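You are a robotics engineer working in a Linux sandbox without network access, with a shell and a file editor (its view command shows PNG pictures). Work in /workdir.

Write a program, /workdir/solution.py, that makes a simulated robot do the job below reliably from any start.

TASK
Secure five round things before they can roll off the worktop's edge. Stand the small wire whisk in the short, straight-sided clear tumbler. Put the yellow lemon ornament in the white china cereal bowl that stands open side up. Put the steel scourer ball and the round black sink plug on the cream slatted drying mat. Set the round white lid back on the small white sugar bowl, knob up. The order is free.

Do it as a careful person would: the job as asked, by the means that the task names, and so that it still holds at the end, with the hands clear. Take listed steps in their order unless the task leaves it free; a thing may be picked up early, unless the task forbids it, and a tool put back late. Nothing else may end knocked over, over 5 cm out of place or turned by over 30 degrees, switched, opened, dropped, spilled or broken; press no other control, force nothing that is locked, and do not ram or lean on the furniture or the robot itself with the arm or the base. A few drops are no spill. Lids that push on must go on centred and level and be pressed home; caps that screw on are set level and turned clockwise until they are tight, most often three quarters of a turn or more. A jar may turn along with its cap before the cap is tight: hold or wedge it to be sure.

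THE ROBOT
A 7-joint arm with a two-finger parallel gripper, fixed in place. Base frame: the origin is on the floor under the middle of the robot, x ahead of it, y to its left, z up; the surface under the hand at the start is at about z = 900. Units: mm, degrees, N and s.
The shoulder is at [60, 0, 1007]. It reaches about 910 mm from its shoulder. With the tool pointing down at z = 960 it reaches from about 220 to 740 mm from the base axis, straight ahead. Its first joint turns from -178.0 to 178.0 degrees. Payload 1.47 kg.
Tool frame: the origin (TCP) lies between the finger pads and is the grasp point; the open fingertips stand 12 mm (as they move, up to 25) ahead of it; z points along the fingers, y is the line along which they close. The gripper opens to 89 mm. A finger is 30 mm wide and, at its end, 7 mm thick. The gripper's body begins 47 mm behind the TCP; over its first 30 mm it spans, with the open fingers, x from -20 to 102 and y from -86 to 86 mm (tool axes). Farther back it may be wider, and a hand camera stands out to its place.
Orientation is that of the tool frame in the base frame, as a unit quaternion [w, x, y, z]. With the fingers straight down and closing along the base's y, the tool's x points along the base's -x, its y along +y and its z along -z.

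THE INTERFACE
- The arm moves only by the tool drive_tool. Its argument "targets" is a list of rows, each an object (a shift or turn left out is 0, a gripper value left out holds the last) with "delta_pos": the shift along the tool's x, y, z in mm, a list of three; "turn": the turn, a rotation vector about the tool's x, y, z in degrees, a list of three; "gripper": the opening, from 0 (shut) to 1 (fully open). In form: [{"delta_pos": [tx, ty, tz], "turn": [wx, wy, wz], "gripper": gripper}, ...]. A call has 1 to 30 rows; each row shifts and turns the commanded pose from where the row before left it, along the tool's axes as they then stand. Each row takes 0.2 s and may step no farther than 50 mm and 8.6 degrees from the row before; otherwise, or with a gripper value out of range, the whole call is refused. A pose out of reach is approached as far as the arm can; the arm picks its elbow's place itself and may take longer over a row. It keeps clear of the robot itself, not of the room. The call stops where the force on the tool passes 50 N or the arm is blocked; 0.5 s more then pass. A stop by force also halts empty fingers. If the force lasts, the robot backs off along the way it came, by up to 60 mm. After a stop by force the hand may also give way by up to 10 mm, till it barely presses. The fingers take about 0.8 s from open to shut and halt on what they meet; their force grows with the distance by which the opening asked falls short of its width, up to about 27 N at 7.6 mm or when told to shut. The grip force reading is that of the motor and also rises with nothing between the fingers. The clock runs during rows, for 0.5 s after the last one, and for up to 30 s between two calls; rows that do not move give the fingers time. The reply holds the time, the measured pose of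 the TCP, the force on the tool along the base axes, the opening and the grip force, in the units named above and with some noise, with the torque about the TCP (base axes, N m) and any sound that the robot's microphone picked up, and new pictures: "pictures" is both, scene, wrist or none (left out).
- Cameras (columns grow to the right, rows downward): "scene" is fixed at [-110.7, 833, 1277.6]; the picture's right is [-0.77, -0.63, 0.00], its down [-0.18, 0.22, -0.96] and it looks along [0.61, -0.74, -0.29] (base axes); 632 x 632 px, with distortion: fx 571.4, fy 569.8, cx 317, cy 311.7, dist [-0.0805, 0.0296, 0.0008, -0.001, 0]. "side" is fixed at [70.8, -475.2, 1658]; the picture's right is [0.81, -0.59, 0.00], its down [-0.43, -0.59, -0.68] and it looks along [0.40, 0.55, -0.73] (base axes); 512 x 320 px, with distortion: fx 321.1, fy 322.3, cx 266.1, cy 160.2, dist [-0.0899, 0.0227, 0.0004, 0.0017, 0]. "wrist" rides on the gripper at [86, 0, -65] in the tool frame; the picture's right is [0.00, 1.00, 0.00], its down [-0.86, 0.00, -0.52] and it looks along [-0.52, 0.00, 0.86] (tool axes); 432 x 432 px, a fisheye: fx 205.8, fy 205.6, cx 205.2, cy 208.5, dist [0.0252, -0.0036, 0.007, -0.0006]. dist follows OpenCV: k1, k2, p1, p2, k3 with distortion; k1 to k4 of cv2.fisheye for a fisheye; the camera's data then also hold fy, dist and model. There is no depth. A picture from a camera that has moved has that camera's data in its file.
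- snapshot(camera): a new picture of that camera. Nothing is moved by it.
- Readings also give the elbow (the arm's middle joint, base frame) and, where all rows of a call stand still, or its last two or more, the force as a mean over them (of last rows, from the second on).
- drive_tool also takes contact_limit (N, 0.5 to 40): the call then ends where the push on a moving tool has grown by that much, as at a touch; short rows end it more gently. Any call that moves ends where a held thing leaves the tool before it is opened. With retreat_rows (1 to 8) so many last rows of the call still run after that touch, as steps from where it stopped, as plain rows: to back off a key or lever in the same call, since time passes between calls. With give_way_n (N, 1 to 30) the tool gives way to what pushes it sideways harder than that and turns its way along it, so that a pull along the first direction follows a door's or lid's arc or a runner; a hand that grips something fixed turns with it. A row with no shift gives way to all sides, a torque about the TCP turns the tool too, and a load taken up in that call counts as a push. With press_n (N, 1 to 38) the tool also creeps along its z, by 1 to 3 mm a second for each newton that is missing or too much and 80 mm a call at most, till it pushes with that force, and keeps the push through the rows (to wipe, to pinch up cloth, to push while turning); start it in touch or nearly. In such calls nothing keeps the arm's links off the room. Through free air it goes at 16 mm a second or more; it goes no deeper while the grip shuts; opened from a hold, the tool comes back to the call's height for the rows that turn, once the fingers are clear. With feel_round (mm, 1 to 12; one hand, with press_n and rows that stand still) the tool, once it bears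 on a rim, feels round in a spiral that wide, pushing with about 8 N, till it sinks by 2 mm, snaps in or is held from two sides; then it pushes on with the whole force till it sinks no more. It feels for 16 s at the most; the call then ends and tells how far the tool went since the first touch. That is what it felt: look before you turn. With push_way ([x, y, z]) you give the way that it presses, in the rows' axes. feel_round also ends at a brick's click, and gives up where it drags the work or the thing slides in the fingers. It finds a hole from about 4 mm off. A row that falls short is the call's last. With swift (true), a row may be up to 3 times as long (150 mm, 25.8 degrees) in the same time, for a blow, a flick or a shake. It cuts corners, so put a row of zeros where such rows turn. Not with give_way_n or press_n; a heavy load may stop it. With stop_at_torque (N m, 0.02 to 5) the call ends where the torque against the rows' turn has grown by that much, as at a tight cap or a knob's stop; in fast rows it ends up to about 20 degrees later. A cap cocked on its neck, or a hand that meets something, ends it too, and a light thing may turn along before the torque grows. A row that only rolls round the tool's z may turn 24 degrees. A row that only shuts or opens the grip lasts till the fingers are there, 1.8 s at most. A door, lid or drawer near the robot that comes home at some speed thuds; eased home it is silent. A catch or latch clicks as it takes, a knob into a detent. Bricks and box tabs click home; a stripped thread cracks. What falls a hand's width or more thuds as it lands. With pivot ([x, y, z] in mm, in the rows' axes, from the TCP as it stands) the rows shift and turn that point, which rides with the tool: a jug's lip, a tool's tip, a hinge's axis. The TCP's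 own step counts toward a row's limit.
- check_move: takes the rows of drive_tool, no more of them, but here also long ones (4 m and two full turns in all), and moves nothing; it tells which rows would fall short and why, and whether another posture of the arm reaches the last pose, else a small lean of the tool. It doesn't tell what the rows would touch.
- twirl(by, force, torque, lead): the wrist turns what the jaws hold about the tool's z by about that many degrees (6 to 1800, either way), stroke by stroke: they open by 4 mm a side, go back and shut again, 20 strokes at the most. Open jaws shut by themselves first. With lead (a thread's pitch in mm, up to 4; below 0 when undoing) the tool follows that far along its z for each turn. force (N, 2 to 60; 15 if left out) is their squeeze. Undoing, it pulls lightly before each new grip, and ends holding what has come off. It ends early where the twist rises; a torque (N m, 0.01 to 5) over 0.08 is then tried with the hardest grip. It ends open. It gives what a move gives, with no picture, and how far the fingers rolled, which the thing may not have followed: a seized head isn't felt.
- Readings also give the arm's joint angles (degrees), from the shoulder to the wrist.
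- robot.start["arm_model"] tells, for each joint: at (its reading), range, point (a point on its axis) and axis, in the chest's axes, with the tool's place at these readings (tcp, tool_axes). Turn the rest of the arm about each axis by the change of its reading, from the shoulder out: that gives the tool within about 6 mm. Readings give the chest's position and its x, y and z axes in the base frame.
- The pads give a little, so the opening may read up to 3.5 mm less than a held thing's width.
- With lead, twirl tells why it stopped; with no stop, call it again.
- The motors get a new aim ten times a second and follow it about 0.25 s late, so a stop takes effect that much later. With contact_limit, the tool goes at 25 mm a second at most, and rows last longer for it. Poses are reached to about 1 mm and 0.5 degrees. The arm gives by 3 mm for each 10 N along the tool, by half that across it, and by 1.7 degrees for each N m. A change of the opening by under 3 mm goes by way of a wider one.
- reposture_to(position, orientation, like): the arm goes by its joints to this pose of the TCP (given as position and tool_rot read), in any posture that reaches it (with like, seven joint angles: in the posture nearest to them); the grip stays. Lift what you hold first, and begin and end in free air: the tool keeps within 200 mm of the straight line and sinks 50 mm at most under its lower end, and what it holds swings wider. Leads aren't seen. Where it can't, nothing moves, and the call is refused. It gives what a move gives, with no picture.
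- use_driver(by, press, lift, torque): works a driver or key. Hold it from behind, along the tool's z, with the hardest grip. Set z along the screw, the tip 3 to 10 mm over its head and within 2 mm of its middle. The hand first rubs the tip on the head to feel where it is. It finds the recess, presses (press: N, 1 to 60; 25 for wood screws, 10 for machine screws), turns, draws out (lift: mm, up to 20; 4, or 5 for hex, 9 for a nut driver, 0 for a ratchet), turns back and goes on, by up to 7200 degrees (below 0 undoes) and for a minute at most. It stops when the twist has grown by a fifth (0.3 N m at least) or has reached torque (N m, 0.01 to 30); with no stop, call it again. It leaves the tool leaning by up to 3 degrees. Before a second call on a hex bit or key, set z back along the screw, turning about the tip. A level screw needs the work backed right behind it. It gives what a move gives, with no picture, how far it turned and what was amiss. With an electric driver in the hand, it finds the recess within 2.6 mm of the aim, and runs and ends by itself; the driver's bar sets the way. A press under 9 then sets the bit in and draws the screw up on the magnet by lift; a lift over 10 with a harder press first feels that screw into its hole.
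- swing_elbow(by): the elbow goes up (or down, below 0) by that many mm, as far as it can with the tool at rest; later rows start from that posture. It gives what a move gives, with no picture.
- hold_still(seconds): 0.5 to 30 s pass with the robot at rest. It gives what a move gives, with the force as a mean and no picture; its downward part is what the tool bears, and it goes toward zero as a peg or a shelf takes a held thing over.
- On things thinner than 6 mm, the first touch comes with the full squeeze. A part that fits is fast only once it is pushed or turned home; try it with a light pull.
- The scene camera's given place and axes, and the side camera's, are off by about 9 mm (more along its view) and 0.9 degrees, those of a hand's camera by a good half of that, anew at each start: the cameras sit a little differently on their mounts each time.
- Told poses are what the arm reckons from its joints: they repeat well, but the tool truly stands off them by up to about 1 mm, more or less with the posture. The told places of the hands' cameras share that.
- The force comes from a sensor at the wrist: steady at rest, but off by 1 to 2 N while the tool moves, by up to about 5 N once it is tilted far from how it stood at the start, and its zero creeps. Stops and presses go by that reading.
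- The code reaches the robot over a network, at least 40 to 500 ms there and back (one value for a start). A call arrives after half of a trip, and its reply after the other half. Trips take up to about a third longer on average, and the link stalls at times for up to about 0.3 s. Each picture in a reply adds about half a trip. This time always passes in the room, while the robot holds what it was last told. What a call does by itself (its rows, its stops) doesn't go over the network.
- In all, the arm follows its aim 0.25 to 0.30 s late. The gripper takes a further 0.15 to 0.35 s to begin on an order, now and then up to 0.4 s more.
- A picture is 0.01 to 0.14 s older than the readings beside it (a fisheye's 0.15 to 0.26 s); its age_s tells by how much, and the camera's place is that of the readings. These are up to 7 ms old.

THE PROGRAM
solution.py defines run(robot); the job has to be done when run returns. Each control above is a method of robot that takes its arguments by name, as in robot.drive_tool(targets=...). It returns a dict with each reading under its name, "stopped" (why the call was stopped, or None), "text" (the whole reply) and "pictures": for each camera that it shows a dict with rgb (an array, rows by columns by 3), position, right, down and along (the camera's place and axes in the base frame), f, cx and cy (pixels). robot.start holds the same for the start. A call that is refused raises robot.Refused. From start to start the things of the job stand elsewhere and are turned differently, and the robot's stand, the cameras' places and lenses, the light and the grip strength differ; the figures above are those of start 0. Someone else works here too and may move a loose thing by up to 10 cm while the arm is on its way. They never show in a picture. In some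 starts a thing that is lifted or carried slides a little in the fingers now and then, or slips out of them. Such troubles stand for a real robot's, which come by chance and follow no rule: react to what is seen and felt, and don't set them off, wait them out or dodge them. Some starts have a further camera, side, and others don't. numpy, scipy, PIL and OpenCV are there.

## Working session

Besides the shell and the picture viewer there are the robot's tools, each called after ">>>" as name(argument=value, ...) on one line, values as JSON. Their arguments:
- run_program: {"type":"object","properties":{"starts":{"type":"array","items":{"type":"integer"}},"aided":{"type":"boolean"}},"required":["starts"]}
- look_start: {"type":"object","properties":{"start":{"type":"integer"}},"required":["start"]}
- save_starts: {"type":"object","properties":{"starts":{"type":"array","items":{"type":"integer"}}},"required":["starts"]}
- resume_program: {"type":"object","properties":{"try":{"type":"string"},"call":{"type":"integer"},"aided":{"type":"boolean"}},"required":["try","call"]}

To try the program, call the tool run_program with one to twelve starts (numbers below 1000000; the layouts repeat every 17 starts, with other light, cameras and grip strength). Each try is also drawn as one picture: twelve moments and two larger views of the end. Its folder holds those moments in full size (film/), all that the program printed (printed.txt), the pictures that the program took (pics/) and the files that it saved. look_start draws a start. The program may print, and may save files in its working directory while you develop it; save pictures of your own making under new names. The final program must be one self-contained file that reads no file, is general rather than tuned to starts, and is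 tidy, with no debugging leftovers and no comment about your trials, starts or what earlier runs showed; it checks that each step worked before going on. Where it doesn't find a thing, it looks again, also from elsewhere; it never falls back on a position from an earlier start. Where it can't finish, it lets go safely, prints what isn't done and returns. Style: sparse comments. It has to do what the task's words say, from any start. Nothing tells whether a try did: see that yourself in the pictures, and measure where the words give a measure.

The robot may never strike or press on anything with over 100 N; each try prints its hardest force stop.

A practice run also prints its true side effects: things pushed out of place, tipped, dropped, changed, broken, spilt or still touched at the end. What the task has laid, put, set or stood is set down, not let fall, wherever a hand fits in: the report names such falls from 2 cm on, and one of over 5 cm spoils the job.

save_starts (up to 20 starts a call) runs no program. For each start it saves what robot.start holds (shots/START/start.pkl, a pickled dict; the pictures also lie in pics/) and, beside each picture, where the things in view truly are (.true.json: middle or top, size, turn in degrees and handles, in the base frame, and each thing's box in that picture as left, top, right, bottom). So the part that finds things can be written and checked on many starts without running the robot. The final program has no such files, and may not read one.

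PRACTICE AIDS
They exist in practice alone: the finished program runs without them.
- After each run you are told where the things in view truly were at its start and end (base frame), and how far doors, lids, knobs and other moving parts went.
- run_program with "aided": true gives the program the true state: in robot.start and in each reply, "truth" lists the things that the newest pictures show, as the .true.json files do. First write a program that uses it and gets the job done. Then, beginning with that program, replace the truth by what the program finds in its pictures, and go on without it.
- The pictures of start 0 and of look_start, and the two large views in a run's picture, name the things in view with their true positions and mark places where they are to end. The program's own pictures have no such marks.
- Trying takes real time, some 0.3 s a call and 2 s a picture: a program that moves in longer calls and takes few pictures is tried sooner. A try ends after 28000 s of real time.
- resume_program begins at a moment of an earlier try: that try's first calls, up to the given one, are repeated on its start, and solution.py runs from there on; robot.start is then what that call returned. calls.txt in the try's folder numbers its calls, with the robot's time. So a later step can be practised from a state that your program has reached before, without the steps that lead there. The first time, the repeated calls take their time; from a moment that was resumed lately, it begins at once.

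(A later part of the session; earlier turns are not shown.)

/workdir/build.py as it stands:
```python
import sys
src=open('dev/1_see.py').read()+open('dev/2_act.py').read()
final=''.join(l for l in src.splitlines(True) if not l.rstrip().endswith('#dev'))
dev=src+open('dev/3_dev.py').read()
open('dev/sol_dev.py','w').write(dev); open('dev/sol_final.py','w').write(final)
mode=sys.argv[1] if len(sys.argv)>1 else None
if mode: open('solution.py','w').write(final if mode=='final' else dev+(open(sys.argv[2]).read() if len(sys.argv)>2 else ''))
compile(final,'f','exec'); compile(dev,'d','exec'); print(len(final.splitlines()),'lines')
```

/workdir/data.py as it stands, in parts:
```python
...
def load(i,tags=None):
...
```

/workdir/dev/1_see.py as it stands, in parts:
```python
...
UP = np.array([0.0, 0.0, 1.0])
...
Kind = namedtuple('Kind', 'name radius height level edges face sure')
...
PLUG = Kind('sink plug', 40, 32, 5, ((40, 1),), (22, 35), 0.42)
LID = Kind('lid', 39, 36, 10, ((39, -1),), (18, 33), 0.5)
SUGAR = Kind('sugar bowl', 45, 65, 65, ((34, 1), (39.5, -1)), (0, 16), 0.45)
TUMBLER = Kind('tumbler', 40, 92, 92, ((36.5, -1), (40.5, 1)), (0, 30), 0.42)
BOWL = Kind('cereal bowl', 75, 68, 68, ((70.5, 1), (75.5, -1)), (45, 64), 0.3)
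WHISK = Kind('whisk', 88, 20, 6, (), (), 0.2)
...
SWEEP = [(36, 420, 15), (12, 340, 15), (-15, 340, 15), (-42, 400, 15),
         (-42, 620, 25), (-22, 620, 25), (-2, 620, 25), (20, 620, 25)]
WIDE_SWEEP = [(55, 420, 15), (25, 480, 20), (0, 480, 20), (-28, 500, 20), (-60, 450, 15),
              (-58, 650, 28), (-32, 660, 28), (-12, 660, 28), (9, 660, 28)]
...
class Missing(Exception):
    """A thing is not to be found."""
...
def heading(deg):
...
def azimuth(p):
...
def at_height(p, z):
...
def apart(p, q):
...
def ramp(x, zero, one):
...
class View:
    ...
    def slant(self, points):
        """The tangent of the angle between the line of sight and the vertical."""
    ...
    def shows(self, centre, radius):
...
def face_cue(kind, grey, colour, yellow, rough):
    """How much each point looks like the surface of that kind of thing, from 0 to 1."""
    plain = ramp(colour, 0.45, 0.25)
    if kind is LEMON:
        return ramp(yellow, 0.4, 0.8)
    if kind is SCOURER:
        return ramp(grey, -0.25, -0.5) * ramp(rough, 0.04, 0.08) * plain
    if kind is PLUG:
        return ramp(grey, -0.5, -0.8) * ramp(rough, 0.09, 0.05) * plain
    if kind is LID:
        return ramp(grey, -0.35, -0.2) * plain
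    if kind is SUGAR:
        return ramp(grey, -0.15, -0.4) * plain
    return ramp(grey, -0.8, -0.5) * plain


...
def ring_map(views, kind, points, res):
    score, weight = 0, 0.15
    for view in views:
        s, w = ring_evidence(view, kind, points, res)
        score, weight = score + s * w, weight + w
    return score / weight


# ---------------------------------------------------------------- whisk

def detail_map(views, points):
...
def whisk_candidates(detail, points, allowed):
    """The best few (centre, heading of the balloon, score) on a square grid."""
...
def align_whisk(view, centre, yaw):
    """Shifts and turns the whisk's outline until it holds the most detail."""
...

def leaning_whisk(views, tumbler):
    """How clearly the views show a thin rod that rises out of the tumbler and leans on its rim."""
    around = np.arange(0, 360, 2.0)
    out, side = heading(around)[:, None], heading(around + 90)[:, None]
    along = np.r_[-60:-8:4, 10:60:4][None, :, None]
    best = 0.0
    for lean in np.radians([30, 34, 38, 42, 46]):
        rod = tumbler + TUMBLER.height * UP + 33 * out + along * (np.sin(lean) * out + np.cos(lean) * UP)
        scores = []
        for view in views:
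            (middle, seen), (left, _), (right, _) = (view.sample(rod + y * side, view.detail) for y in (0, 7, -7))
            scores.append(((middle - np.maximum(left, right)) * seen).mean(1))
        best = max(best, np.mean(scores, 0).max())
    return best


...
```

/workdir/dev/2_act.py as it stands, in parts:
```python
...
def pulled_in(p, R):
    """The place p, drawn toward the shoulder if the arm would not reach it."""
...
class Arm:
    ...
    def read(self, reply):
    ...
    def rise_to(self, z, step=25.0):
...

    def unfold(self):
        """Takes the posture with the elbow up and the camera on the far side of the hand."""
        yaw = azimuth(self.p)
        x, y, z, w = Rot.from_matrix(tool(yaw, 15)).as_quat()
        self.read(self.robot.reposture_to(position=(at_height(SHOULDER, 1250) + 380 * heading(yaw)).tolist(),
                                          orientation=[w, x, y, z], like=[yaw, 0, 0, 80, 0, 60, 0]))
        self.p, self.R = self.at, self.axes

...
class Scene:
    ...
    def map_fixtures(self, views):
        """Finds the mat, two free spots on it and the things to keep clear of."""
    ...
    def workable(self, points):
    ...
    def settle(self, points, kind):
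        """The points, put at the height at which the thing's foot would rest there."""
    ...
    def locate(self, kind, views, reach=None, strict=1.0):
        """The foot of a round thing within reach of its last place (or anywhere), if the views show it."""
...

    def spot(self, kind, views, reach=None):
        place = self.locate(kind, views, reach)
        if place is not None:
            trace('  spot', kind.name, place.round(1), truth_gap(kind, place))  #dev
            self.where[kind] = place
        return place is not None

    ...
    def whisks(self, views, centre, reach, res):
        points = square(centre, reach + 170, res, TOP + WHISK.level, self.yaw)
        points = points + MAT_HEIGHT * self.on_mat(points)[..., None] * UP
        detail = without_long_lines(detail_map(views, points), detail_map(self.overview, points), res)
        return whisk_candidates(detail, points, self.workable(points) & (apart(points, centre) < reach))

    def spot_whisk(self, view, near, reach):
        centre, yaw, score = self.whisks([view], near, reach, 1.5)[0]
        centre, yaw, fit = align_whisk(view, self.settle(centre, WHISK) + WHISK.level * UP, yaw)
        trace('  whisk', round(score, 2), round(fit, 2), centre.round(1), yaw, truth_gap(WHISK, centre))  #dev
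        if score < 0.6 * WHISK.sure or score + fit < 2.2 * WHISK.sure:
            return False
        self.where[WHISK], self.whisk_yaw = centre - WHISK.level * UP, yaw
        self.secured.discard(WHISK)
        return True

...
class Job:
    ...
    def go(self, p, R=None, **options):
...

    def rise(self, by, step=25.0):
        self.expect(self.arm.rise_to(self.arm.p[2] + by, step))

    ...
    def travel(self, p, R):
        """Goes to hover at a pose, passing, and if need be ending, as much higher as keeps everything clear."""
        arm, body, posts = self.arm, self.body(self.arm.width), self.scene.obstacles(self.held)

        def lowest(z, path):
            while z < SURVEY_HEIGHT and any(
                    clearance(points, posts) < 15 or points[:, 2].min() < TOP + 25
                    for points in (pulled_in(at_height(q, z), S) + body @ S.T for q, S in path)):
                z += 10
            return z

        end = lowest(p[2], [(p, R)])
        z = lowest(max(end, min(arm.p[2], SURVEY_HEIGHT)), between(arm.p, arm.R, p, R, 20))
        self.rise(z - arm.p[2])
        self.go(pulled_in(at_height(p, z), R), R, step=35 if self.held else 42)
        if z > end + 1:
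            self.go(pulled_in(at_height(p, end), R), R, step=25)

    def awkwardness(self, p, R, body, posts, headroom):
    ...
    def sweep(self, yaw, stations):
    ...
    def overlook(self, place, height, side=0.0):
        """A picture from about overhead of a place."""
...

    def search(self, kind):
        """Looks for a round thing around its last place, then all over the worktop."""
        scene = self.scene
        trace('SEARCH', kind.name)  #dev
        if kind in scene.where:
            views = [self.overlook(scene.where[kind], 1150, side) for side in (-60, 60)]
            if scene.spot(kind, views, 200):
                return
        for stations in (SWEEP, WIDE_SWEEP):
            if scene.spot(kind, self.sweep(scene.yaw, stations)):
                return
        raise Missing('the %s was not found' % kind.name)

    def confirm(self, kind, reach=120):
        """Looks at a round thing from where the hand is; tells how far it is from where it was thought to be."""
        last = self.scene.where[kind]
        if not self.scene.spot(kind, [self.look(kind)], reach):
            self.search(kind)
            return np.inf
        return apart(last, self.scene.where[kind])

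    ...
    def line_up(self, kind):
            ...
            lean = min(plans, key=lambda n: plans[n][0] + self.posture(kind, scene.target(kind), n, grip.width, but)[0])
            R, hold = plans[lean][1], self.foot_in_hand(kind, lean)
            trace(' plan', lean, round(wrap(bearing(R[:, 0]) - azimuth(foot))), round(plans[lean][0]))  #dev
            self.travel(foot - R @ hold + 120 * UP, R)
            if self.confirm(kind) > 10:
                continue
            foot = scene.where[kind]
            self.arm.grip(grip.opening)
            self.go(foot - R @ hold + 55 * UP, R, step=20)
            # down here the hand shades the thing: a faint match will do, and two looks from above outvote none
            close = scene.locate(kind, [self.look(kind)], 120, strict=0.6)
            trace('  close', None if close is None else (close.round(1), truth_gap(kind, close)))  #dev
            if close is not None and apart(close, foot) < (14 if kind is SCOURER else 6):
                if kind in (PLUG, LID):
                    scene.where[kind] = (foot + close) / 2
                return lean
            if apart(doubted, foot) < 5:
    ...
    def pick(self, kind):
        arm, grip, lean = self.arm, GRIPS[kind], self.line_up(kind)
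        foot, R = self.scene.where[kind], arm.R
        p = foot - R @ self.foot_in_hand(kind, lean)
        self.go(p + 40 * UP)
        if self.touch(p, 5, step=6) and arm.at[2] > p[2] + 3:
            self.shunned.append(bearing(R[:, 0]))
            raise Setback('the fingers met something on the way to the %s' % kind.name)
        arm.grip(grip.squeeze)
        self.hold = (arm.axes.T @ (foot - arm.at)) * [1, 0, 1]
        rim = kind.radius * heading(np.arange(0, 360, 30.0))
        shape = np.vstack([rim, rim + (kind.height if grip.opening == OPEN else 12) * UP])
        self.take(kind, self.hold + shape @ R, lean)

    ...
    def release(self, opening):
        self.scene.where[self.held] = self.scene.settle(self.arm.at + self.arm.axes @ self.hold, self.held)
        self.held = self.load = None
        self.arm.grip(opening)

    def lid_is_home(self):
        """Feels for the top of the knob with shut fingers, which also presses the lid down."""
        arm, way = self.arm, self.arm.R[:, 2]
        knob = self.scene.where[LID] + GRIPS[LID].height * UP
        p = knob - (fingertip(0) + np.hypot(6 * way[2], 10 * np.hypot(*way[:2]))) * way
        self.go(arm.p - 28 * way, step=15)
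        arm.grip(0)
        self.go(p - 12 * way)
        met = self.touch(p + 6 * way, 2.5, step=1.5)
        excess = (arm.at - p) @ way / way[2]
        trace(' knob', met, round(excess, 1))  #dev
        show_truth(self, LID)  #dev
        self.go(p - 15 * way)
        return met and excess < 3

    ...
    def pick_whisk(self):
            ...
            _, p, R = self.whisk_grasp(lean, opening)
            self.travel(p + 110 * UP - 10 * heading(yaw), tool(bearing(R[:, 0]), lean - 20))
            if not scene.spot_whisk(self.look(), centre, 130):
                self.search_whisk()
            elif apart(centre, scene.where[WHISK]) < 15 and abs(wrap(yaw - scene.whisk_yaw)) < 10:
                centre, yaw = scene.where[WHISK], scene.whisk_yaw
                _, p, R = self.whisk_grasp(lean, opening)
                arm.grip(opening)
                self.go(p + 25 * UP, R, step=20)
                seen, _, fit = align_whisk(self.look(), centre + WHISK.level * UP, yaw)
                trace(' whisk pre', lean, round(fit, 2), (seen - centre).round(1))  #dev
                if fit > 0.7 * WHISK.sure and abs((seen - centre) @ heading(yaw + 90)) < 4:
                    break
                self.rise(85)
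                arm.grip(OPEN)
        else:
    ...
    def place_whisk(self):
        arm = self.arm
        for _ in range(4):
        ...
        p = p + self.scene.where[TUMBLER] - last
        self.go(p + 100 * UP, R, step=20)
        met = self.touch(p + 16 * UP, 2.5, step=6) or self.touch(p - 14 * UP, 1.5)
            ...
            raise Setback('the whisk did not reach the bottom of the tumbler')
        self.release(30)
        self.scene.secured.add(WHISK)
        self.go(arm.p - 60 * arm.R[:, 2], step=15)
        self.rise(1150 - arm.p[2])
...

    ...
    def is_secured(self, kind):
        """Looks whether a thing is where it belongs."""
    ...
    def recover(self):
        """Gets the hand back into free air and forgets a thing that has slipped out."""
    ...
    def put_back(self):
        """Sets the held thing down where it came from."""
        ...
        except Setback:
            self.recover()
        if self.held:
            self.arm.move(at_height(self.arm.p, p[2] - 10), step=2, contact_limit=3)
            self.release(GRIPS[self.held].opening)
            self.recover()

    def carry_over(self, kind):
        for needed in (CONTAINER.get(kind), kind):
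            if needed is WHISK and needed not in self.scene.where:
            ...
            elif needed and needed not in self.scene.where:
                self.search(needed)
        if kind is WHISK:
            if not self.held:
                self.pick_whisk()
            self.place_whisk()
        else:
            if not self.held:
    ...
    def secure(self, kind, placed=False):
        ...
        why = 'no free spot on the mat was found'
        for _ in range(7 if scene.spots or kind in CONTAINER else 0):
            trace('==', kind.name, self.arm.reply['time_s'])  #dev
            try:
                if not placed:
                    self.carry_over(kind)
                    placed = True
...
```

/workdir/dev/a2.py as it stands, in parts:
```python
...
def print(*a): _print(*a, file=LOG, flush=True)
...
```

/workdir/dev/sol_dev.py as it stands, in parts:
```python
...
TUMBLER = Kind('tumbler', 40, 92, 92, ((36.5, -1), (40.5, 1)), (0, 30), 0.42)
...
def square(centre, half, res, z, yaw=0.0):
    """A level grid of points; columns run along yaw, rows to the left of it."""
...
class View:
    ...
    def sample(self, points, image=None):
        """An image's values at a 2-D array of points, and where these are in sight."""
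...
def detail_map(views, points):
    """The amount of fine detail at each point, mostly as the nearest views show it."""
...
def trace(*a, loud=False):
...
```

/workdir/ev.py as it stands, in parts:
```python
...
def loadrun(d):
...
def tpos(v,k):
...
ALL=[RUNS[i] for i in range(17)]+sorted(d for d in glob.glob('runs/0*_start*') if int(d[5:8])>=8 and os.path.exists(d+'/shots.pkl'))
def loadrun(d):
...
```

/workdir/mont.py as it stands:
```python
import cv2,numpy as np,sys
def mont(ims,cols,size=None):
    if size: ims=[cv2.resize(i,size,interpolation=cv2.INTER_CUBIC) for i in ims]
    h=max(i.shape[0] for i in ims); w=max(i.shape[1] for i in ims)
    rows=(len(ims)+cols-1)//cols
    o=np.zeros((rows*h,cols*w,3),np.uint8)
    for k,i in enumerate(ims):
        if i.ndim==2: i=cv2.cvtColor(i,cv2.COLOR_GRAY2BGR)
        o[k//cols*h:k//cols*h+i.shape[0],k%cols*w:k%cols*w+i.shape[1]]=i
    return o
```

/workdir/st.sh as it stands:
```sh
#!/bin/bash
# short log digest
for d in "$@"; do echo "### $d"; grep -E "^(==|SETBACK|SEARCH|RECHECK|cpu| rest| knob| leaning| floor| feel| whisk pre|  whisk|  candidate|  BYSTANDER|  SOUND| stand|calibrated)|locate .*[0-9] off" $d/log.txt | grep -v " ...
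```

```bash
cd /workdir && python - <<'E'
p='dev/1_see.py'; s=open(p).read()
def rep(a,b,n=1):
    global s
    assert s.count(a)==n,(a,s.count(a))
    s=s.replace(a,b)
rep("LID = Kind('lid', 39, 36, 10, ((39, -1),), (18, 33), 0.5)\n","LID = Kind('lid', 39, 36, 10, ((39, -1),), (18, 33), 0.42)\nKNOB = Kind('knob', 10, 36, 32, ((8, -1),), (0, 7), 0)\n")
rep("(0, 16), 0.45)","(0, 16), 0.36)"); rep("(0, 30), 0.42)","(0, 30), 0.4)"); rep("(45, 64), 0.3)","(45, 64), 0.24)")
rep('''    if kind is LID:
        return ramp(grey, -0.35, -0.2) * plain
''','''    if kind in (LID, KNOB):
        return ramp(grey, -0.6, -0.35) * plain
''')
rep('''        score, weight = score + s * w, weight + w
    return score / weight
''','''        score, weight = score + s * w, weight + w
    score = np.maximum(score / weight, 0)
    if kind is LID:
        return np.sqrt(score * ring_map(views, KNOB, points + (KNOB.level - LID.level) * UP, res))
    return score
''')
open(p,'w').write(s)
E
python build.py; cat > t34.py <<'E'
from ev import *
# cache of close views of the lying whisk, and of cutlery that could pass for it
out=[]
for d in ALL:
    V=loadrun(d); sc=Scene(V[1:10]); sc.map_fixtures(V[1:10]); t=V[9].truth['drying mat']; mat=np.array(t.get('centre',t.get('top'))); th=t['yaw']+90
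    fork=at_height(mat,906)+260*heading(th)-650*heading(th+90); spoon=at_height(mat,906)+184*heading(th)-985*heading(th+90)
    for i,v in enumerate(V[10:70],10):
        if 'sweep' in v.tag: continue
        w=tpos(v,WHISK)
        for name,c in (('whisk',w),('fork',fork),('spoon',spoon)):
            if c is None or c[2]>915: continue
            c=at_height(c,906)
            if v.shows(c,50) and v.slant(c)<(0.45 if name=='whisk' else 0.7) and v.at[2]<1180:
                cen,yaw,score=sc.whisks([v],c,60,1.5)[0]; cen,yaw,fit=align_whisk(v,at_height(cen,906),yaw)
                out.append((name,d,i,cen,yaw,score,fit,apart(cen,c),v))
pickle.dump(out,open('whisk.pkl','wb'))
for n in ('whisk','fork','spoon'):
    r=[x for x in out if x[0]==n]; print(n,len(r),np.percentile([x[5:8] for x in r],[0,10,50,90,100],0).T.round(2).tolist())
E
time python t34.py
```

```text
1176 lines
whisk 56 [[0.14, 0.21, 0.29, 0.35, 0.37], [0.24, 0.29, 0.38, 0.43, 0.45], [0.07, 0.41, 1.38, 3.17, 5.71]]
fork 5 [[0.1, 0.1, 0.13, 0.15, 0.15], [0.16, 0.17, 0.18, 0.2, 0.2], [17.95, 18.44, 19.3, 40.25, 47.25]]
spoon 10 [[0.2, 0.2, 0.21, 0.22, 0.23], [0.23, 0.24, 0.24, 0.25, 0.25], [0.29, 0.44, 0.67, 1.01, 1.38]]
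real	2m25.001s
user	2m23.853s
sys	0m2.518s
```

```bash
cd /workdir && cat > t35.py <<'E'
from ev import *
W=pickle.load(open('whisk.pkl','rb')); ims=[]
sel=sorted([x for x in W if x[0]=='whisk'],key=lambda x:x[6]); sel=sel[:6]+sel[20::7]+[x for x in W if x[0]=='spoon'][:3]+[x for x in W if x[0]=='fork'][:2]
for n,d,i,c,yaw,s,f,e,v in sel:
    pts=square(c,(115,28),0.6,906,yaw); im,_=v.sample(pts,np.ascontiguousarray(v.rgb[...,::-1])); dm=cv2.cvtColor((detail_map([v],pts)*300).clip(0,255).astype(np.uint8),cv2.COLOR_GRAY2BGR)
    im=np.vstack([im,dm]); cv2.putText(im,f'{n} {d[5:]} {i} {s:.2f} {f:.2f}',(2,12),0,0.45,(0,0,255),1); ims.append(im)
cv2.imwrite('v/a.png',mont(ims,4))
E
python t35.py
```

```text
(no output)
```

View /workdir/v/a.png

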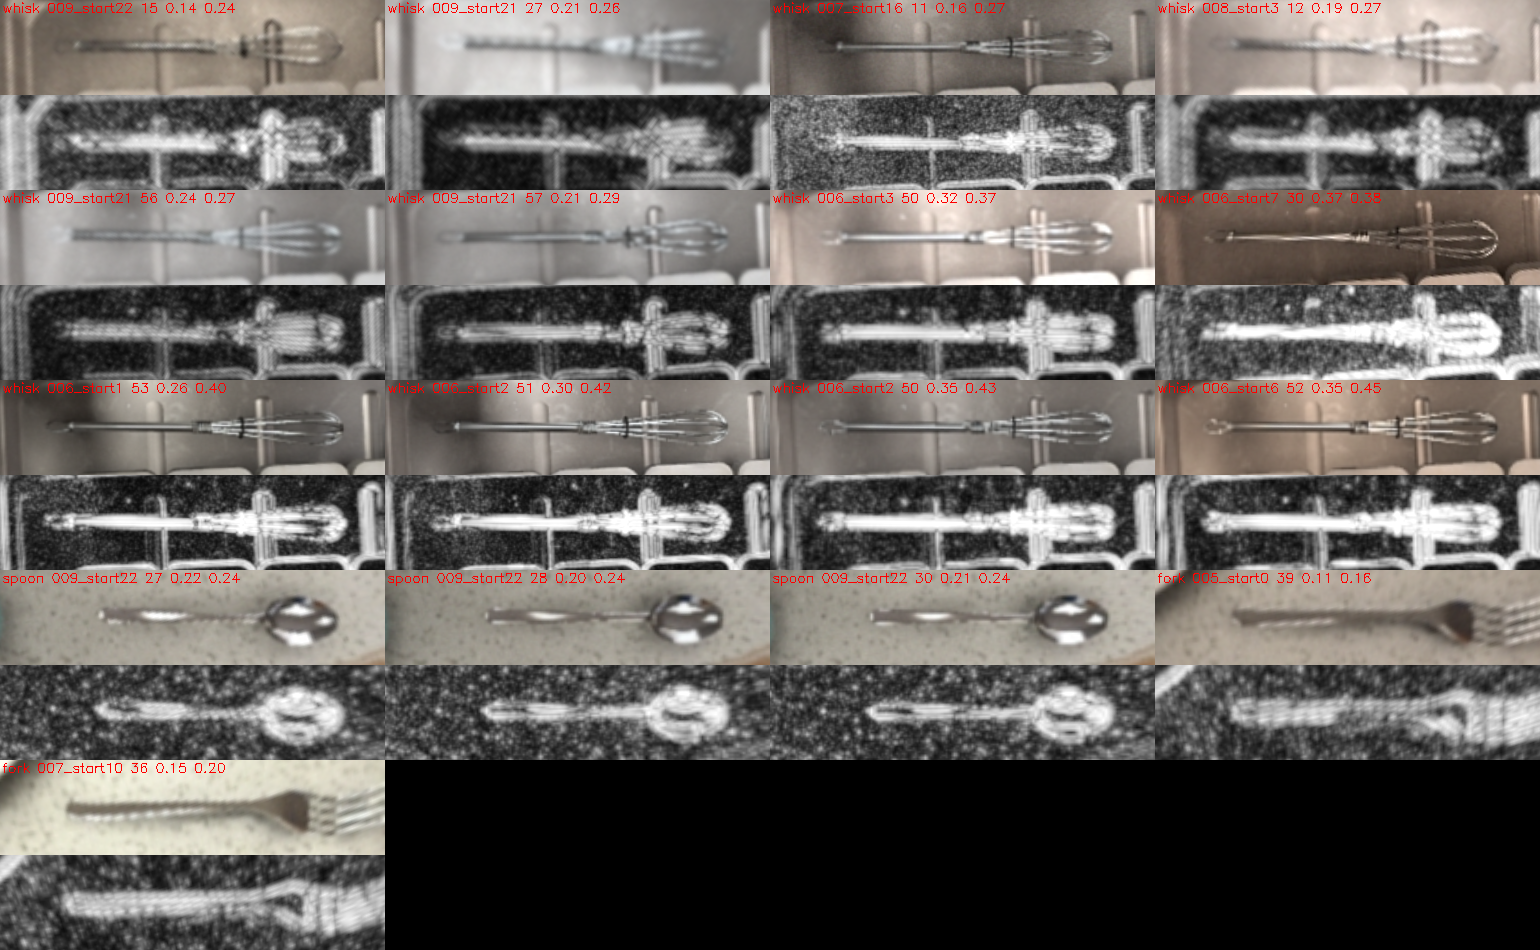

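```bash
cd /workdir && cat > t36.py <<'E'
from ev import *
W=pickle.load(open('whisk.pkl','rb')); R={}
for n,d,i,c,yaw,s,f,e,v in W:
    dm=detail_map([v],square(c,(115,24),1,906,yaw)); y,x=np.mgrid[-24:25,-115:116]; y=abs(y)
    def m(x0,x1,y0,y1): return dm[(x>=x0)&(x<=x1)&(y>=y0)&(y<=y1)].mean()
    def md(x0,x1,y0,y1): return np.median(dm[(x>=x0)&(x<=x1)&(y>=y0)&(y<=y1)])
    bg=md(-80,35,11,18)
    R.setdefault(n,[]).append([(m(-73,-61,0,2)-bg)/f,(m(18,38,3,6)-bg)/f,(m(76,86,0,7)-bg)/f,(m(76,86,0,7)-m(98,106,0,7))/f,(m(55,75,5,9)-m(55,75,13,16))/f, min(m(-73,-61,0,2),m(18,38,3,6),m(76,86,0,7))-bg])
for n in R: print(n,np.percentile(R[n],[0,5,50,100],0).T.round(2).tolist())
E
python t36.py
```

```text
whisk [[1.02, 1.19, 1.41, 1.66], [1.06, 1.14, 1.33, 1.54], [0.61, 0.87, 1.13, 1.5], [0.17, 0.23, 0.74, 1.38], [0.56, 0.74, 1.14, 1.37], [0.14, 0.27, 0.42, 0.53]]
fork [[0.46, 0.73, 2.03, 2.15], [1.29, 1.35, 1.69, 1.8], [1.52, 1.63, 2.17, 2.47], [-0.7, -0.59, -0.13, 1.38], [0.86, 0.87, 0.98, 1.49], [0.08, 0.11, 0.26, 0.36]]
spoon [[-0.09, -0.06, 0.09, 0.13], [0.52, 0.57, 0.78, 1.02], [2.04, 2.05, 2.09, 2.18], [1.89, 1.9, 1.94, 2.07], [0.53, 0.54, 0.59, 0.62], [-0.02, -0.02, 0.02, 0.03]]
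```

```bash
cd /workdir && python - <<'E'
p='dev/1_see.py'; s=open(p).read()
def rep(a,b,n=1):
    global s
    assert s.count(a)==n,(a,s.count(a))
    s=s.replace(a,b)
rep('''def leaning_whisk(''','''def fills_outline(view, centre, yaw):
    """Tells a whisk from a spoon: there is wire at the handle's end, beside the neck and at the tip."""
    detail = detail_map([view], square(centre, (90, 18), 1, centre[2], yaw))
    y, x = np.mgrid[-18:19, -90:91]

    def patch(x0, x1, y0, y1):
        return detail[(x >= x0) & (x <= x1) & (abs(y) >= y0) & (abs(y) <= y1)]

    parts = patch(-73, -61, 0, 2), patch(18, 38, 3, 6), patch(76, 86, 0, 7)
    return min(part.mean() for part in parts) > np.median(patch(-80, 35, 11, 18)) + 0.09


def leaning_whisk(''')
open(p,'w').write(s)
p='dev/2_act.py'; s=open(p).read()
rep('''        return whisk_candidates(detail, points, self.workable(points) & (apart(points, centre) < reach))
''','''        near_edge = 1 - 0.6 * ramp(points @ heading(self.yaw) - self.edge, 320, 420)
        return whisk_candidates(detail, points, near_edge * self.workable(points) * (apart(points, centre) < reach))
''')
rep('''        if score < 0.6 * WHISK.sure or score + fit < 2.2 * WHISK.sure:
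''','''        if score < 0.4 * WHISK.sure or fit < 1.1 * WHISK.sure or not fills_outline(view, centre, yaw):
''')
rep('''    def rise(self, by, step=25.0):''','''    def lower(self, p, R=None):
        self.go(p, R, step=15, contact_limit=7)

    def rise(self, by, step=25.0):''')
rep("            self.go(pulled_in(at_height(p, end), R), R, step=25)\n","            self.lower(pulled_in(at_height(p, end), R), R)\n")
rep("self.go(foot - R @ hold + 55 * UP, R, step=20)","self.lower(foot - R @ hold + 55 * UP, R)")
rep("        self.go(p + 40 * UP)\n","        self.lower(p + 40 * UP)\n")
rep("self.go(p + 25 * UP, R, step=20)","self.lower(p + 25 * UP, R)")
rep("self.go(p + 100 * UP, R, step=20)","self.lower(p + 100 * UP, R)")
rep("np.hypot(6 * way[2], 10 * np.hypot(*way[:2]))","6 * abs(way[2]) + 8 * np.hypot(*way[:2])")
rep("return met and excess < 3","return met and excess < 2.3")
rep('''        yaw = azimuth(self.p)
        x, y, z, w =''','''        self.rise_to(1230)
        yaw = azimuth(self.p)
        x, y, z, w =''')
rep('''    def unfold(self):''','''    def twisted(self):
        return abs(self.reply['joint angles'][0] - azimuth(self.p)) > 65

    def unfold(self):''')
rep('''    def carry_over(self, kind):
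''','''    def carry_over(self, kind):
''')
rep('''                self.search(needed)
        if kind is WHISK:
''','''                self.search(needed)
        if self.arm.twisted() and not self.held:
            trace('UNFOLD', self.arm.reply['joint angles'])  #dev
            self.arm.unfold()
        if kind is WHISK:
''')
a=s.index("    def search(self, kind):"); b=s.index("    def confirm(")
s=s[:a]+'''    def search(self, kind):
        """Looks for a round thing around its last place, then all over the worktop."""
        scene = self.scene
        trace('SEARCH', kind.name)  #dev
        for stations in (None, SWEEP, WIDE_SWEEP):
            if stations:
                scene.where.pop(kind, None)
                scene.spot(kind, self.sweep(scene.yaw, stations), strict=0.5)
            if kind in scene.where:
                views = [self.overlook(scene.where[kind], 1130, side) for side in (-50, 50)]
                if scene.spot(kind, views, 200):
                    return
        scene.where.pop(kind, None)
        raise Missing('the %s was not found' % kind.name)

'''+s[b:]
rep('''    def spot(self, kind, views, reach=None):
        place = self.locate(kind, views, reach)
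''','''    def spot(self, kind, views, reach=None, strict=1.0):
        place = self.locate(kind, views, reach, strict)
''')
open(p,'w').write(s)
E
grep -n "secure\b\|def recover" dev/2_act.py
```

```text
640:    def recover(self):
680:    def secure(self, kind, placed=False):
710:        undone = {kind: self.secure(kind) for kind in things}
715:                undone[kind] = self.secure(kind, placed=True)
```

```bash
cd /workdir && python - <<'E'
p='dev/2_act.py'; s=open(p).read()
def rep(a,b,n=1):
    global s
    assert s.count(a)==n,(a,s.count(a))
    s=s.replace(a,b)
rep('''        self.scene.where[self.held] = self.scene.settle(self.arm.at + self.arm.axes @ self.hold, self.held)
        self.held = self.load = None
''','''        scene = self.scene
        place = scene.where[self.held] = scene.settle(self.arm.at + self.arm.axes @ self.hold, self.held)
        if self.held is WHISK and TUMBLER in scene.where and apart(place, scene.where[TUMBLER]) < 90:
            scene.secured.add(WHISK)
        self.held = self.load = None
''')
rep('''        self.release(30)
        self.scene.secured.add(WHISK)
''','''        self.release(30)
''')
rep('''    def carry_over(self, kind):
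''','''    def carry_over(self, kind):
        if kind is WHISK and WHISK in self.scene.secured and self.is_secured(WHISK):
            return
''')
rep("for _ in range(7 if scene.spots","for attempt in range(8 if scene.spots")
rep("                if not placed:\n","                if not placed or kind not in scene.where:\n")
rep('''                self.recover()
            except Missing''','''                self.recover()
                if self.held and attempt % 2:
                    self.put_back()
            except Missing''')
open(p,'w').write(s)
E
sed -i 's/SEARCH|RECHECK/SEARCH|UNFOLD|RECHECK/' st.sh; python build.py dev
```

```text
1206 lines
```

>>> run_program(starts=[22,23,24,25], aided=true)

```text
start 22: the program ran to its end; ended at 334 s after 147 calls; force stops 0; side effects: none; picture: runs/010_start22/film.png
truly, at the start (base frame, mm): mini whisk middle [477.0, 307.0, 908.0], turned -87.0 degrees; tumbler middle [587.0, 184.0, 946.0], turned -76.0 degrees; lemon ornament middle [450.0, 157.0, 923.0], turned -27.0 degrees; dirty bowl top [770.0, -37.0, 908.0], turned 78.0 degrees; steel scourer middle [493.0, -27.0, 917.0], turned 169.0 degrees; drying mat top [590.0, 450.0, 914.0], turned -90.0 degrees; sink plug middle [388.0, -115.0, 916.0], turned 79.0 degrees; sugar bowl lid middle [378.0, -323.0, 918.0], turned 8.0 degrees; sugar bowl middle [507.0, -157.0, 932.0], turned -170.0 degrees; mat slat middle [432.0, 474.0, 907.0], turned to 1.6 degrees (shut 0.0, open 178.0)
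truly, at the end (base frame, mm): mini whisk middle [581.0, 208.0, 982.0], turned -166.0 degrees; tumbler middle [587.0, 184.0, 946.0], turned -76.0 degrees; lemon ornament middle [771.0, -37.0, 931.0], turned -51.0 degrees; dirty bowl top [770.0, -37.0, 908.0], turned 78.0 degrees; steel scourer middle [542.0, 391.0, 931.0]; drying mat top [590.0, 450.0, 914.0], turned -90.0 degrees; sink plug middle [461.0, 420.0, 928.0], turned 142.0 degrees; sugar bowl lid middle [503.0, -154.0, 976.0], turned 31.0 degrees; sugar bowl middle [504.0, -156.0, 932.0], turned -172.0 degrees; bottle cap middle [780.0, 176.0, 1096.0], turned -90.0 degrees; drink bottle middle [780.0, 176.0, 1002.0], turned -90.0 degrees; chopping board middle [717.0, 365.0, 977.0], turned -90.0 degrees; bowl middle [716.0, 414.0, 949.0], turned -90.0 degrees; pull spout middle [930.0, -20.0, 1119.0], slid to -0.0 (shut 0.0, open 5.0); cereal bowl middle [770.0, -37.0, 934.0], turned 78.0 degrees; mat slat middle [651.0, 474.0, 908.0], turned to -0.0 degrees (shut 0.0, open 178.0)
truly, parts that move: mat slat turns from 0 (shut) to 178 (open) degrees: 1.6 at the start, -0.1 to 1.6 on the way, -0 at the end; mat slat turns from 0 (shut) to 178 (open) degrees: 1.6 at the start, 1.6 to 1.6 on the way, 1.6 at the end; mat slat turns from 0 (shut) to 178 (open) degrees: 1.6 at the start, 1.6 to 1.6 on the way, 1.6 at the end; mat slat turns from 0 (shut) to 178 (open) degrees: 0.1 at the start, 0 to 0.1 on the way, 0 at the end; pull spout slides from 0 (shut) to 5 (open) mm: -0 at the start, -0 to -0 on the way, -0 at the end; spray bottle trigger turns from 0 (shut) to 20 (open) degrees: -0 at the start, -0 to -0 on the way, -0 at the end; mat slat turns from 0 (shut) to 178 (open) degrees: -0.1 at the start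, -0.1 to -0 on the way, -0 at the end

start 23: the program ran to its end; ended at 342 s after 146 calls; force stops 0; side effects: none; picture: runs/010_start23/film.png
truly, at the start (base frame, mm): mini whisk middle [477.0, 207.0, 908.0], turned -87.0 degrees; tumbler middle [630.0, 93.0, 946.0], turned 102.0 degrees; lemon ornament middle [486.0, 35.0, 923.0], turned 36.0 degrees; dirty bowl top [756.0, -72.0, 908.0], turned -103.0 degrees; steel scourer middle [380.0, -50.0, 917.0], turned -90.0 degrees; drying mat top [590.0, 350.0, 914.0], turned -90.0 degrees; sink plug middle [393.0, -239.0, 916.0], turned 173.0 degrees; sugar bowl lid middle [466.0, -380.0, 918.0], turned 27.0 degrees; sugar bowl middle [503.0, -145.0, 932.0], turned -99.0 degrees
truly, at the end (base frame, mm): mini whisk middle [637.0, 117.0, 982.0], turned 164.0 degrees; tumbler middle [630.0, 93.0, 946.0], turned 102.0 degrees; lemon ornament middle [756.0, -73.0, 931.0], turned 55.0 degrees; dirty bowl top [756.0, -72.0, 908.0], turned -103.0 degrees; steel scourer middle [465.0, 317.0, 930.0]; drying mat top [590.0, 350.0, 914.0], turned -90.0 degrees; sink plug middle [550.0, 285.0, 929.0], turned -16.0 degrees; sugar bowl lid middle [503.0, -145.0, 976.0], turned 53.0 degrees; sugar bowl middle [503.0, -145.0, 932.0], turned -99.0 degrees; bottle cap middle [780.0, 76.0, 1096.0], turned -90.0 degrees; chopping board middle [717.0, 265.0, 977.0], turned -90.0 degrees; bowl middle [716.0, 314.0, 949.0], turned -90.0 degrees; drink bottle middle [780.0, 76.0, 1002.0], turned -90.0 degrees; tulip glass middle [554.0, 431.0, 980.0], turned -90.0 degrees; mat slat middle [651.0, 374.0, 908.0], turned to -0.0 degrees (shut 0.0, open 178.0); stone drying mat middle [596.0,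 374.0, 908.0], turned -90.0 degrees
truly, parts that move: mat slat turns from 0 (shut) to 178 (open) degrees: 1.6 at the start, 1.6 to 1.6 on the way, 1.6 at the end; mat slat turns from 0 (shut) to 178 (open) degrees: 1.6 at the start, 1.6 to 1.6 on the way, 1.6 at the end; mat slat turns from 0 (shut) to 178 (open) degrees: 0.1 at the start, 0 to 0.1 on the way, 0 at the end; mat slat turns from 0 (shut) to 178 (open) degrees: -0.1 at the start, -0.1 to -0 on the way, -0 at the end; pull spout slides from 0 (shut) to 5 (open) mm: -0 at the start, -0 to -0 on the way, -0 at the end; spray bottle trigger turns from 0 (shut) to 20 (open) degrees: -0 at the start, -0 to -0 on the way, -0 at the end; mat slat turns from 0 (shut) to 178 (open) degrees: -0.1 at the start, -0.1 to 1.6 on the way, -0 at the end; start button slides from 0 (shut) to 2 (open) mm: -0 at the start, -0 to -0 on the way, -0 at the end

start 24: the program ran to its end; ended at 335 s after 148 calls; force stops 0; side effects: none; picture: runs/010_start24/film.png
truly, at the start (base frame, mm): mini whisk middle [477.0, 207.0, 908.0], turned -87.0 degrees; tumbler middle [508.0, -100.0, 946.0], turned -139.0 degrees; lemon ornament middle [421.0, 91.0, 923.0], turned -38.0 degrees; dirty bowl top [698.0, -98.0, 908.0], turned -176.0 degrees; steel scourer middle [361.0, -43.0, 917.0], turned -2.0 degrees; drying mat top [590.0, 350.0, 914.0], turned -90.0 degrees; sink plug middle [354.0, -227.0, 916.0], turned -144.0 degrees; sugar bowl lid middle [409.0, -383.0, 918.0], turned -72.0 degrees; sugar bowl middle [546.0, -215.0, 932.0], turned -91.0 degrees
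truly, at the end (base frame, mm): mini whisk middle [487.0, -85.0, 982.0], turned -128.0 degrees; tumbler middle [508.0, -100.0, 946.0], turned -139.0 degrees; lemon ornament middle [700.0, -97.0, 931.0], turned -60.0 degrees; dirty bowl top [698.0, -98.0, 908.0], turned -176.0 degrees; steel scourer middle [544.0, 293.0, 931.0]; drying mat top [590.0, 350.0, 914.0], turned -90.0 degrees; sink plug middle [463.0, 322.0, 928.0], turned -113.0 degrees; sugar bowl lid middle [547.0, -214.0, 976.0], turned -47.0 degrees; sugar bowl middle [546.0, -215.0, 932.0], turned -91.0 degrees; bottle cap middle [780.0, 76.0, 1096.0], turned -90.0 degrees; chopping board middle [717.0, 265.0, 977.0], turned -90.0 degrees; bowl middle [716.0, 314.0, 949.0], turned -90.0 degrees; drink bottle middle [780.0, 76.0, 1002.0], turned -90.0 degrees; tulip glass middle [554.0, 431.0, 980.0], turned -90.0 degrees; mat slat middle [651.0, 374.0, 908.0], turned to -0.0 degrees (shut 0.0, open 178.0); stone drying mat middle [596.0, 374.0, 908.0], turned -90.0 degrees
truly, parts that move: mat slat turns from 0 (shut) to 178 (open) degrees: 1.6 at the start, 1.6 to 1.6 on the way, 1.6 at the end; mat slat turns from 0 (shut) to 178 (open) degrees: 1.6 at the start, 1.6 to 1.6 on the way, 1.6 at the end; mat slat turns from 0 (shut) to 178 (open) degrees: 0.1 at the start, 0 to 0.1 on the way, 0 at the end; mat slat turns from 0 (shut) to 178 (open) degrees: -0.1 at the start, -0.1 to -0 on the way, -0 at the end; pull spout slides from 0 (shut) to 5 (open) mm: -0 at the start, -0 to -0 on the way, -0 at the end; spray bottle trigger turns from 0 (shut) to 20 (open) degrees: -0 at the start, -0 to -0 on the way, -0 at the end; mat slat turns from 0 (shut) to 178 (open) degrees: -0.1 at the start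, -0.1 to 1.6 on the way, -0 at the end; start button slides from 0 (shut) to 2 (open) mm: -0 at the start, -0 to -0 on the way, -0 at the end

start 25: the program ran to its end; ended at 330 s after 146 calls; force stops 0; side effects: none; picture: runs/010_start25/film.png
truly, at the start (base frame, mm): mini whisk middle [367.0, 520.0, 908.0], turned -42.0 degrees; tumbler middle [543.0, 348.0, 946.0], turned 26.0 degrees; lemon ornament middle [581.0, 485.0, 923.0], turned 57.0 degrees; steel scourer middle [465.0, 258.0, 917.0], turned 66.0 degrees; drying mat top [346.0, 700.0, 914.0], turned -45.0 degrees; sink plug middle [629.0, 41.0, 916.0], turned 52.0 degrees; sugar bowl lid middle [828.0, 42.0, 918.0], turned 70.0 degrees; sugar bowl middle [727.0, 207.0, 932.0], turned -141.0 degrees
truly, at the end (base frame, mm): mini whisk middle [537.0, 373.0, 982.0], turned -163.0 degrees; tumbler middle [543.0, 348.0, 946.0], turned 26.0 degrees; lemon ornament middle [751.0, 413.0, 931.0], turned 46.0 degrees; steel scourer middle [359.0, 627.0, 931.0]; drying mat top [346.0, 700.0, 914.0], turned -45.0 degrees; sink plug middle [278.0, 585.0, 928.0], turned 89.0 degrees; sugar bowl lid middle [728.0, 208.0, 976.0], turned 84.0 degrees; sugar bowl middle [727.0, 207.0, 932.0], turned -141.0 degrees; tulip glass middle [263.0, 732.0, 980.0], turned -45.0 degrees; mat slat middle [256.0, 644.0, 907.0], turned to 1.6 degrees (shut 0.0, open 178.0); mat slat middle [217.0, 605.0, 907.0], turned to 1.6 degrees (shut 0.0, open 178.0); mat slat middle [295.0, 683.0, 908.0], turned to 0.0 degrees (shut 0.0, open 178.0); stone drying mat middle [334.0, 722.0, 908.0], turned -45.0 degrees; chopping board middle [496.0, 730.0, 977.0], turned -45.0 degrees; bowl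 middle [461.0, 764.0, 949.0], turned -45.0 degrees; mat slat middle [372.0, 760.0, 908.0], turned to -0.0 degrees (shut 0.0, open 178.0)
truly, parts that move: mat slat turns from 0 (shut) to 178 (open) degrees: 1.6 at the start, 1.6 to 1.6 on the way, 1.6 at the end; mat slat turns from 0 (shut) to 178 (open) degrees: 1.6 at the start, 1.6 to 1.6 on the way, 1.6 at the end; mat slat turns from 0 (shut) to 178 (open) degrees: 0.1 at the start, 0 to 0.1 on the way, 0 at the end; mat slat turns from 0 (shut) to 178 (open) degrees: -0.1 at the start, -0.1 to -0 on the way, -0 at the end; mat slat turns from 0 (shut) to 178 (open) degrees: 1.6 at the start, -0 to 1.6 on the way, 1.6 at the end; cutlery drawer slides from 0 (shut) to 420 (open) mm: 0 at the start, 0 to 0 on the way, 0 at the end; pull spout slides from 0 (shut) to 5 (open) mm: -0 at the start, -0 to -0 on the way, -0 at the end
```

```bash
cd /workdir; ./st.sh runs/010_start{22,23,24,25} | sed -E 's/([0-9]\.[0-9])0000[0-9]*/\1/g; s/\|  whisk ([0-9.]+ [0-9.]+)[^|]*/|w \1/g'; grep -h "close\|spot sugar\|spot lid" runs/010_start22/log.txt | cut -c1-100
```

```text
### runs/010_start22
calibrated [ 4.3  5.7 16.8  0.1 -0.   0.2] 1397 2.25
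== scourer 29.5| rest 0.8
== sink plug 106.1| rest 0.2
== lemon 144.4| rest 0.2
== lid 182.0| rest 9.3| feel None| rest 7.7| knob True 0.3
== whisk 241.2|SEARCH whisk None|  candidate 0.19 [464. 304. 906.] off [-13.  -3.]|w 0.26 0.35|w 0.24 0.36| whisk pre 35 0.28 [2.2 0.2 6. ]| floor 1.4| stand roll -92| rest 5.2| leaning 0.22|cpu 63.978148009|
### runs/010_start23
calibrated [-1.6  1.3 -2.8  0.2 -0.1 -0.5] 1515 1.75
== scourer 35.6| rest 0.7
== sink plug 107.0| rest 0.4
== lemon 153.3| rest -0.2
== lid 196.0| rest 0.0| knob True 0.5
== whisk 241.4|SEARCH whisk None|  candidate 0.28 [472. 206. 906.] off [-5. -1.]|w 0.39 0.46|w 0.38 0.46| whisk pre 35 0.42 [ 1.1 -0.5  6. ]| floor 1.9| stand roll -122| rest 1.5| leaning 0.2|cpu 60.517741389|
### runs/010_start24
calibrated [ 1.5  0.5 -0.4  0.2  0.  -0.8] 1456 0.0
== scourer 34.2| rest 1.1
== sink plug 109.0| rest -0.6
== lemon 151.1| rest 0.1
== lid 192.8| rest 0.3| knob True 0.3
== whisk 239.9|SEARCH whisk None|  candidate 0.25 [470. 206. 906.] off [-7. -1.]|w 0.31 0.41|w 0.34 0.39| whisk pre 35 0.33 [2.5 0.1 6. ]| floor 1.4| stand roll -31| rest 2.7| leaning 0.27|cpu 60.366990268|
### runs/010_start25
calibrated [ 3.6 -1.   3.6  0.3  0.1  0.4] 1096 1.0
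== scourer 33.4| rest 2.3
== sink plug 104.9| rest 2.6
== lemon 144.5| rest 0.0
== lid 185.7| rest 0.3| knob True -1.0
== whisk 231.1|SEARCH whisk None|  candidate 0.21 [361. 513. 906.] off [-6.4 -6.6]|w 0.28 0.4|w 0.3 0.38| whisk pre 35 0.33 [0.5 0.3 6. ]| floor 0.4| stand roll -107| rest 0.6| leaning 0.18|cpu 63.513755796|
  spot sugar bowl [ 505.4 -157.3  900. ] off [-1.6 -0.3]
  spot lid [ 376.7 -323.2  900. ] off [-1.3 -0.2]
  close (array([488.5, -23.5, 900. ]), 'off [-4.5  3.5]')
  close (array([ 387. , -115.6,  900. ]), 'off [-1.  -0.6]')
  close (array([445.9, 155.5, 900. ]), 'off [-4.1 -1.5]')
  spot lid [ 376.7 -323.2  900. ] off [-1.3 -0.2]
  close (array([ 376.6, -323.3,  900. ]), 'off [-1.4 -0.3]')
  spot sugar bowl [ 505.2 -158.   900. ] off [-1.8 -1. ]
  spot lid [ 501.8 -154.8  958. ] off [-1.2 -0.8]
  spot lid [ 501.6 -154.9  958. ] off [-1.4 -0.9]
```

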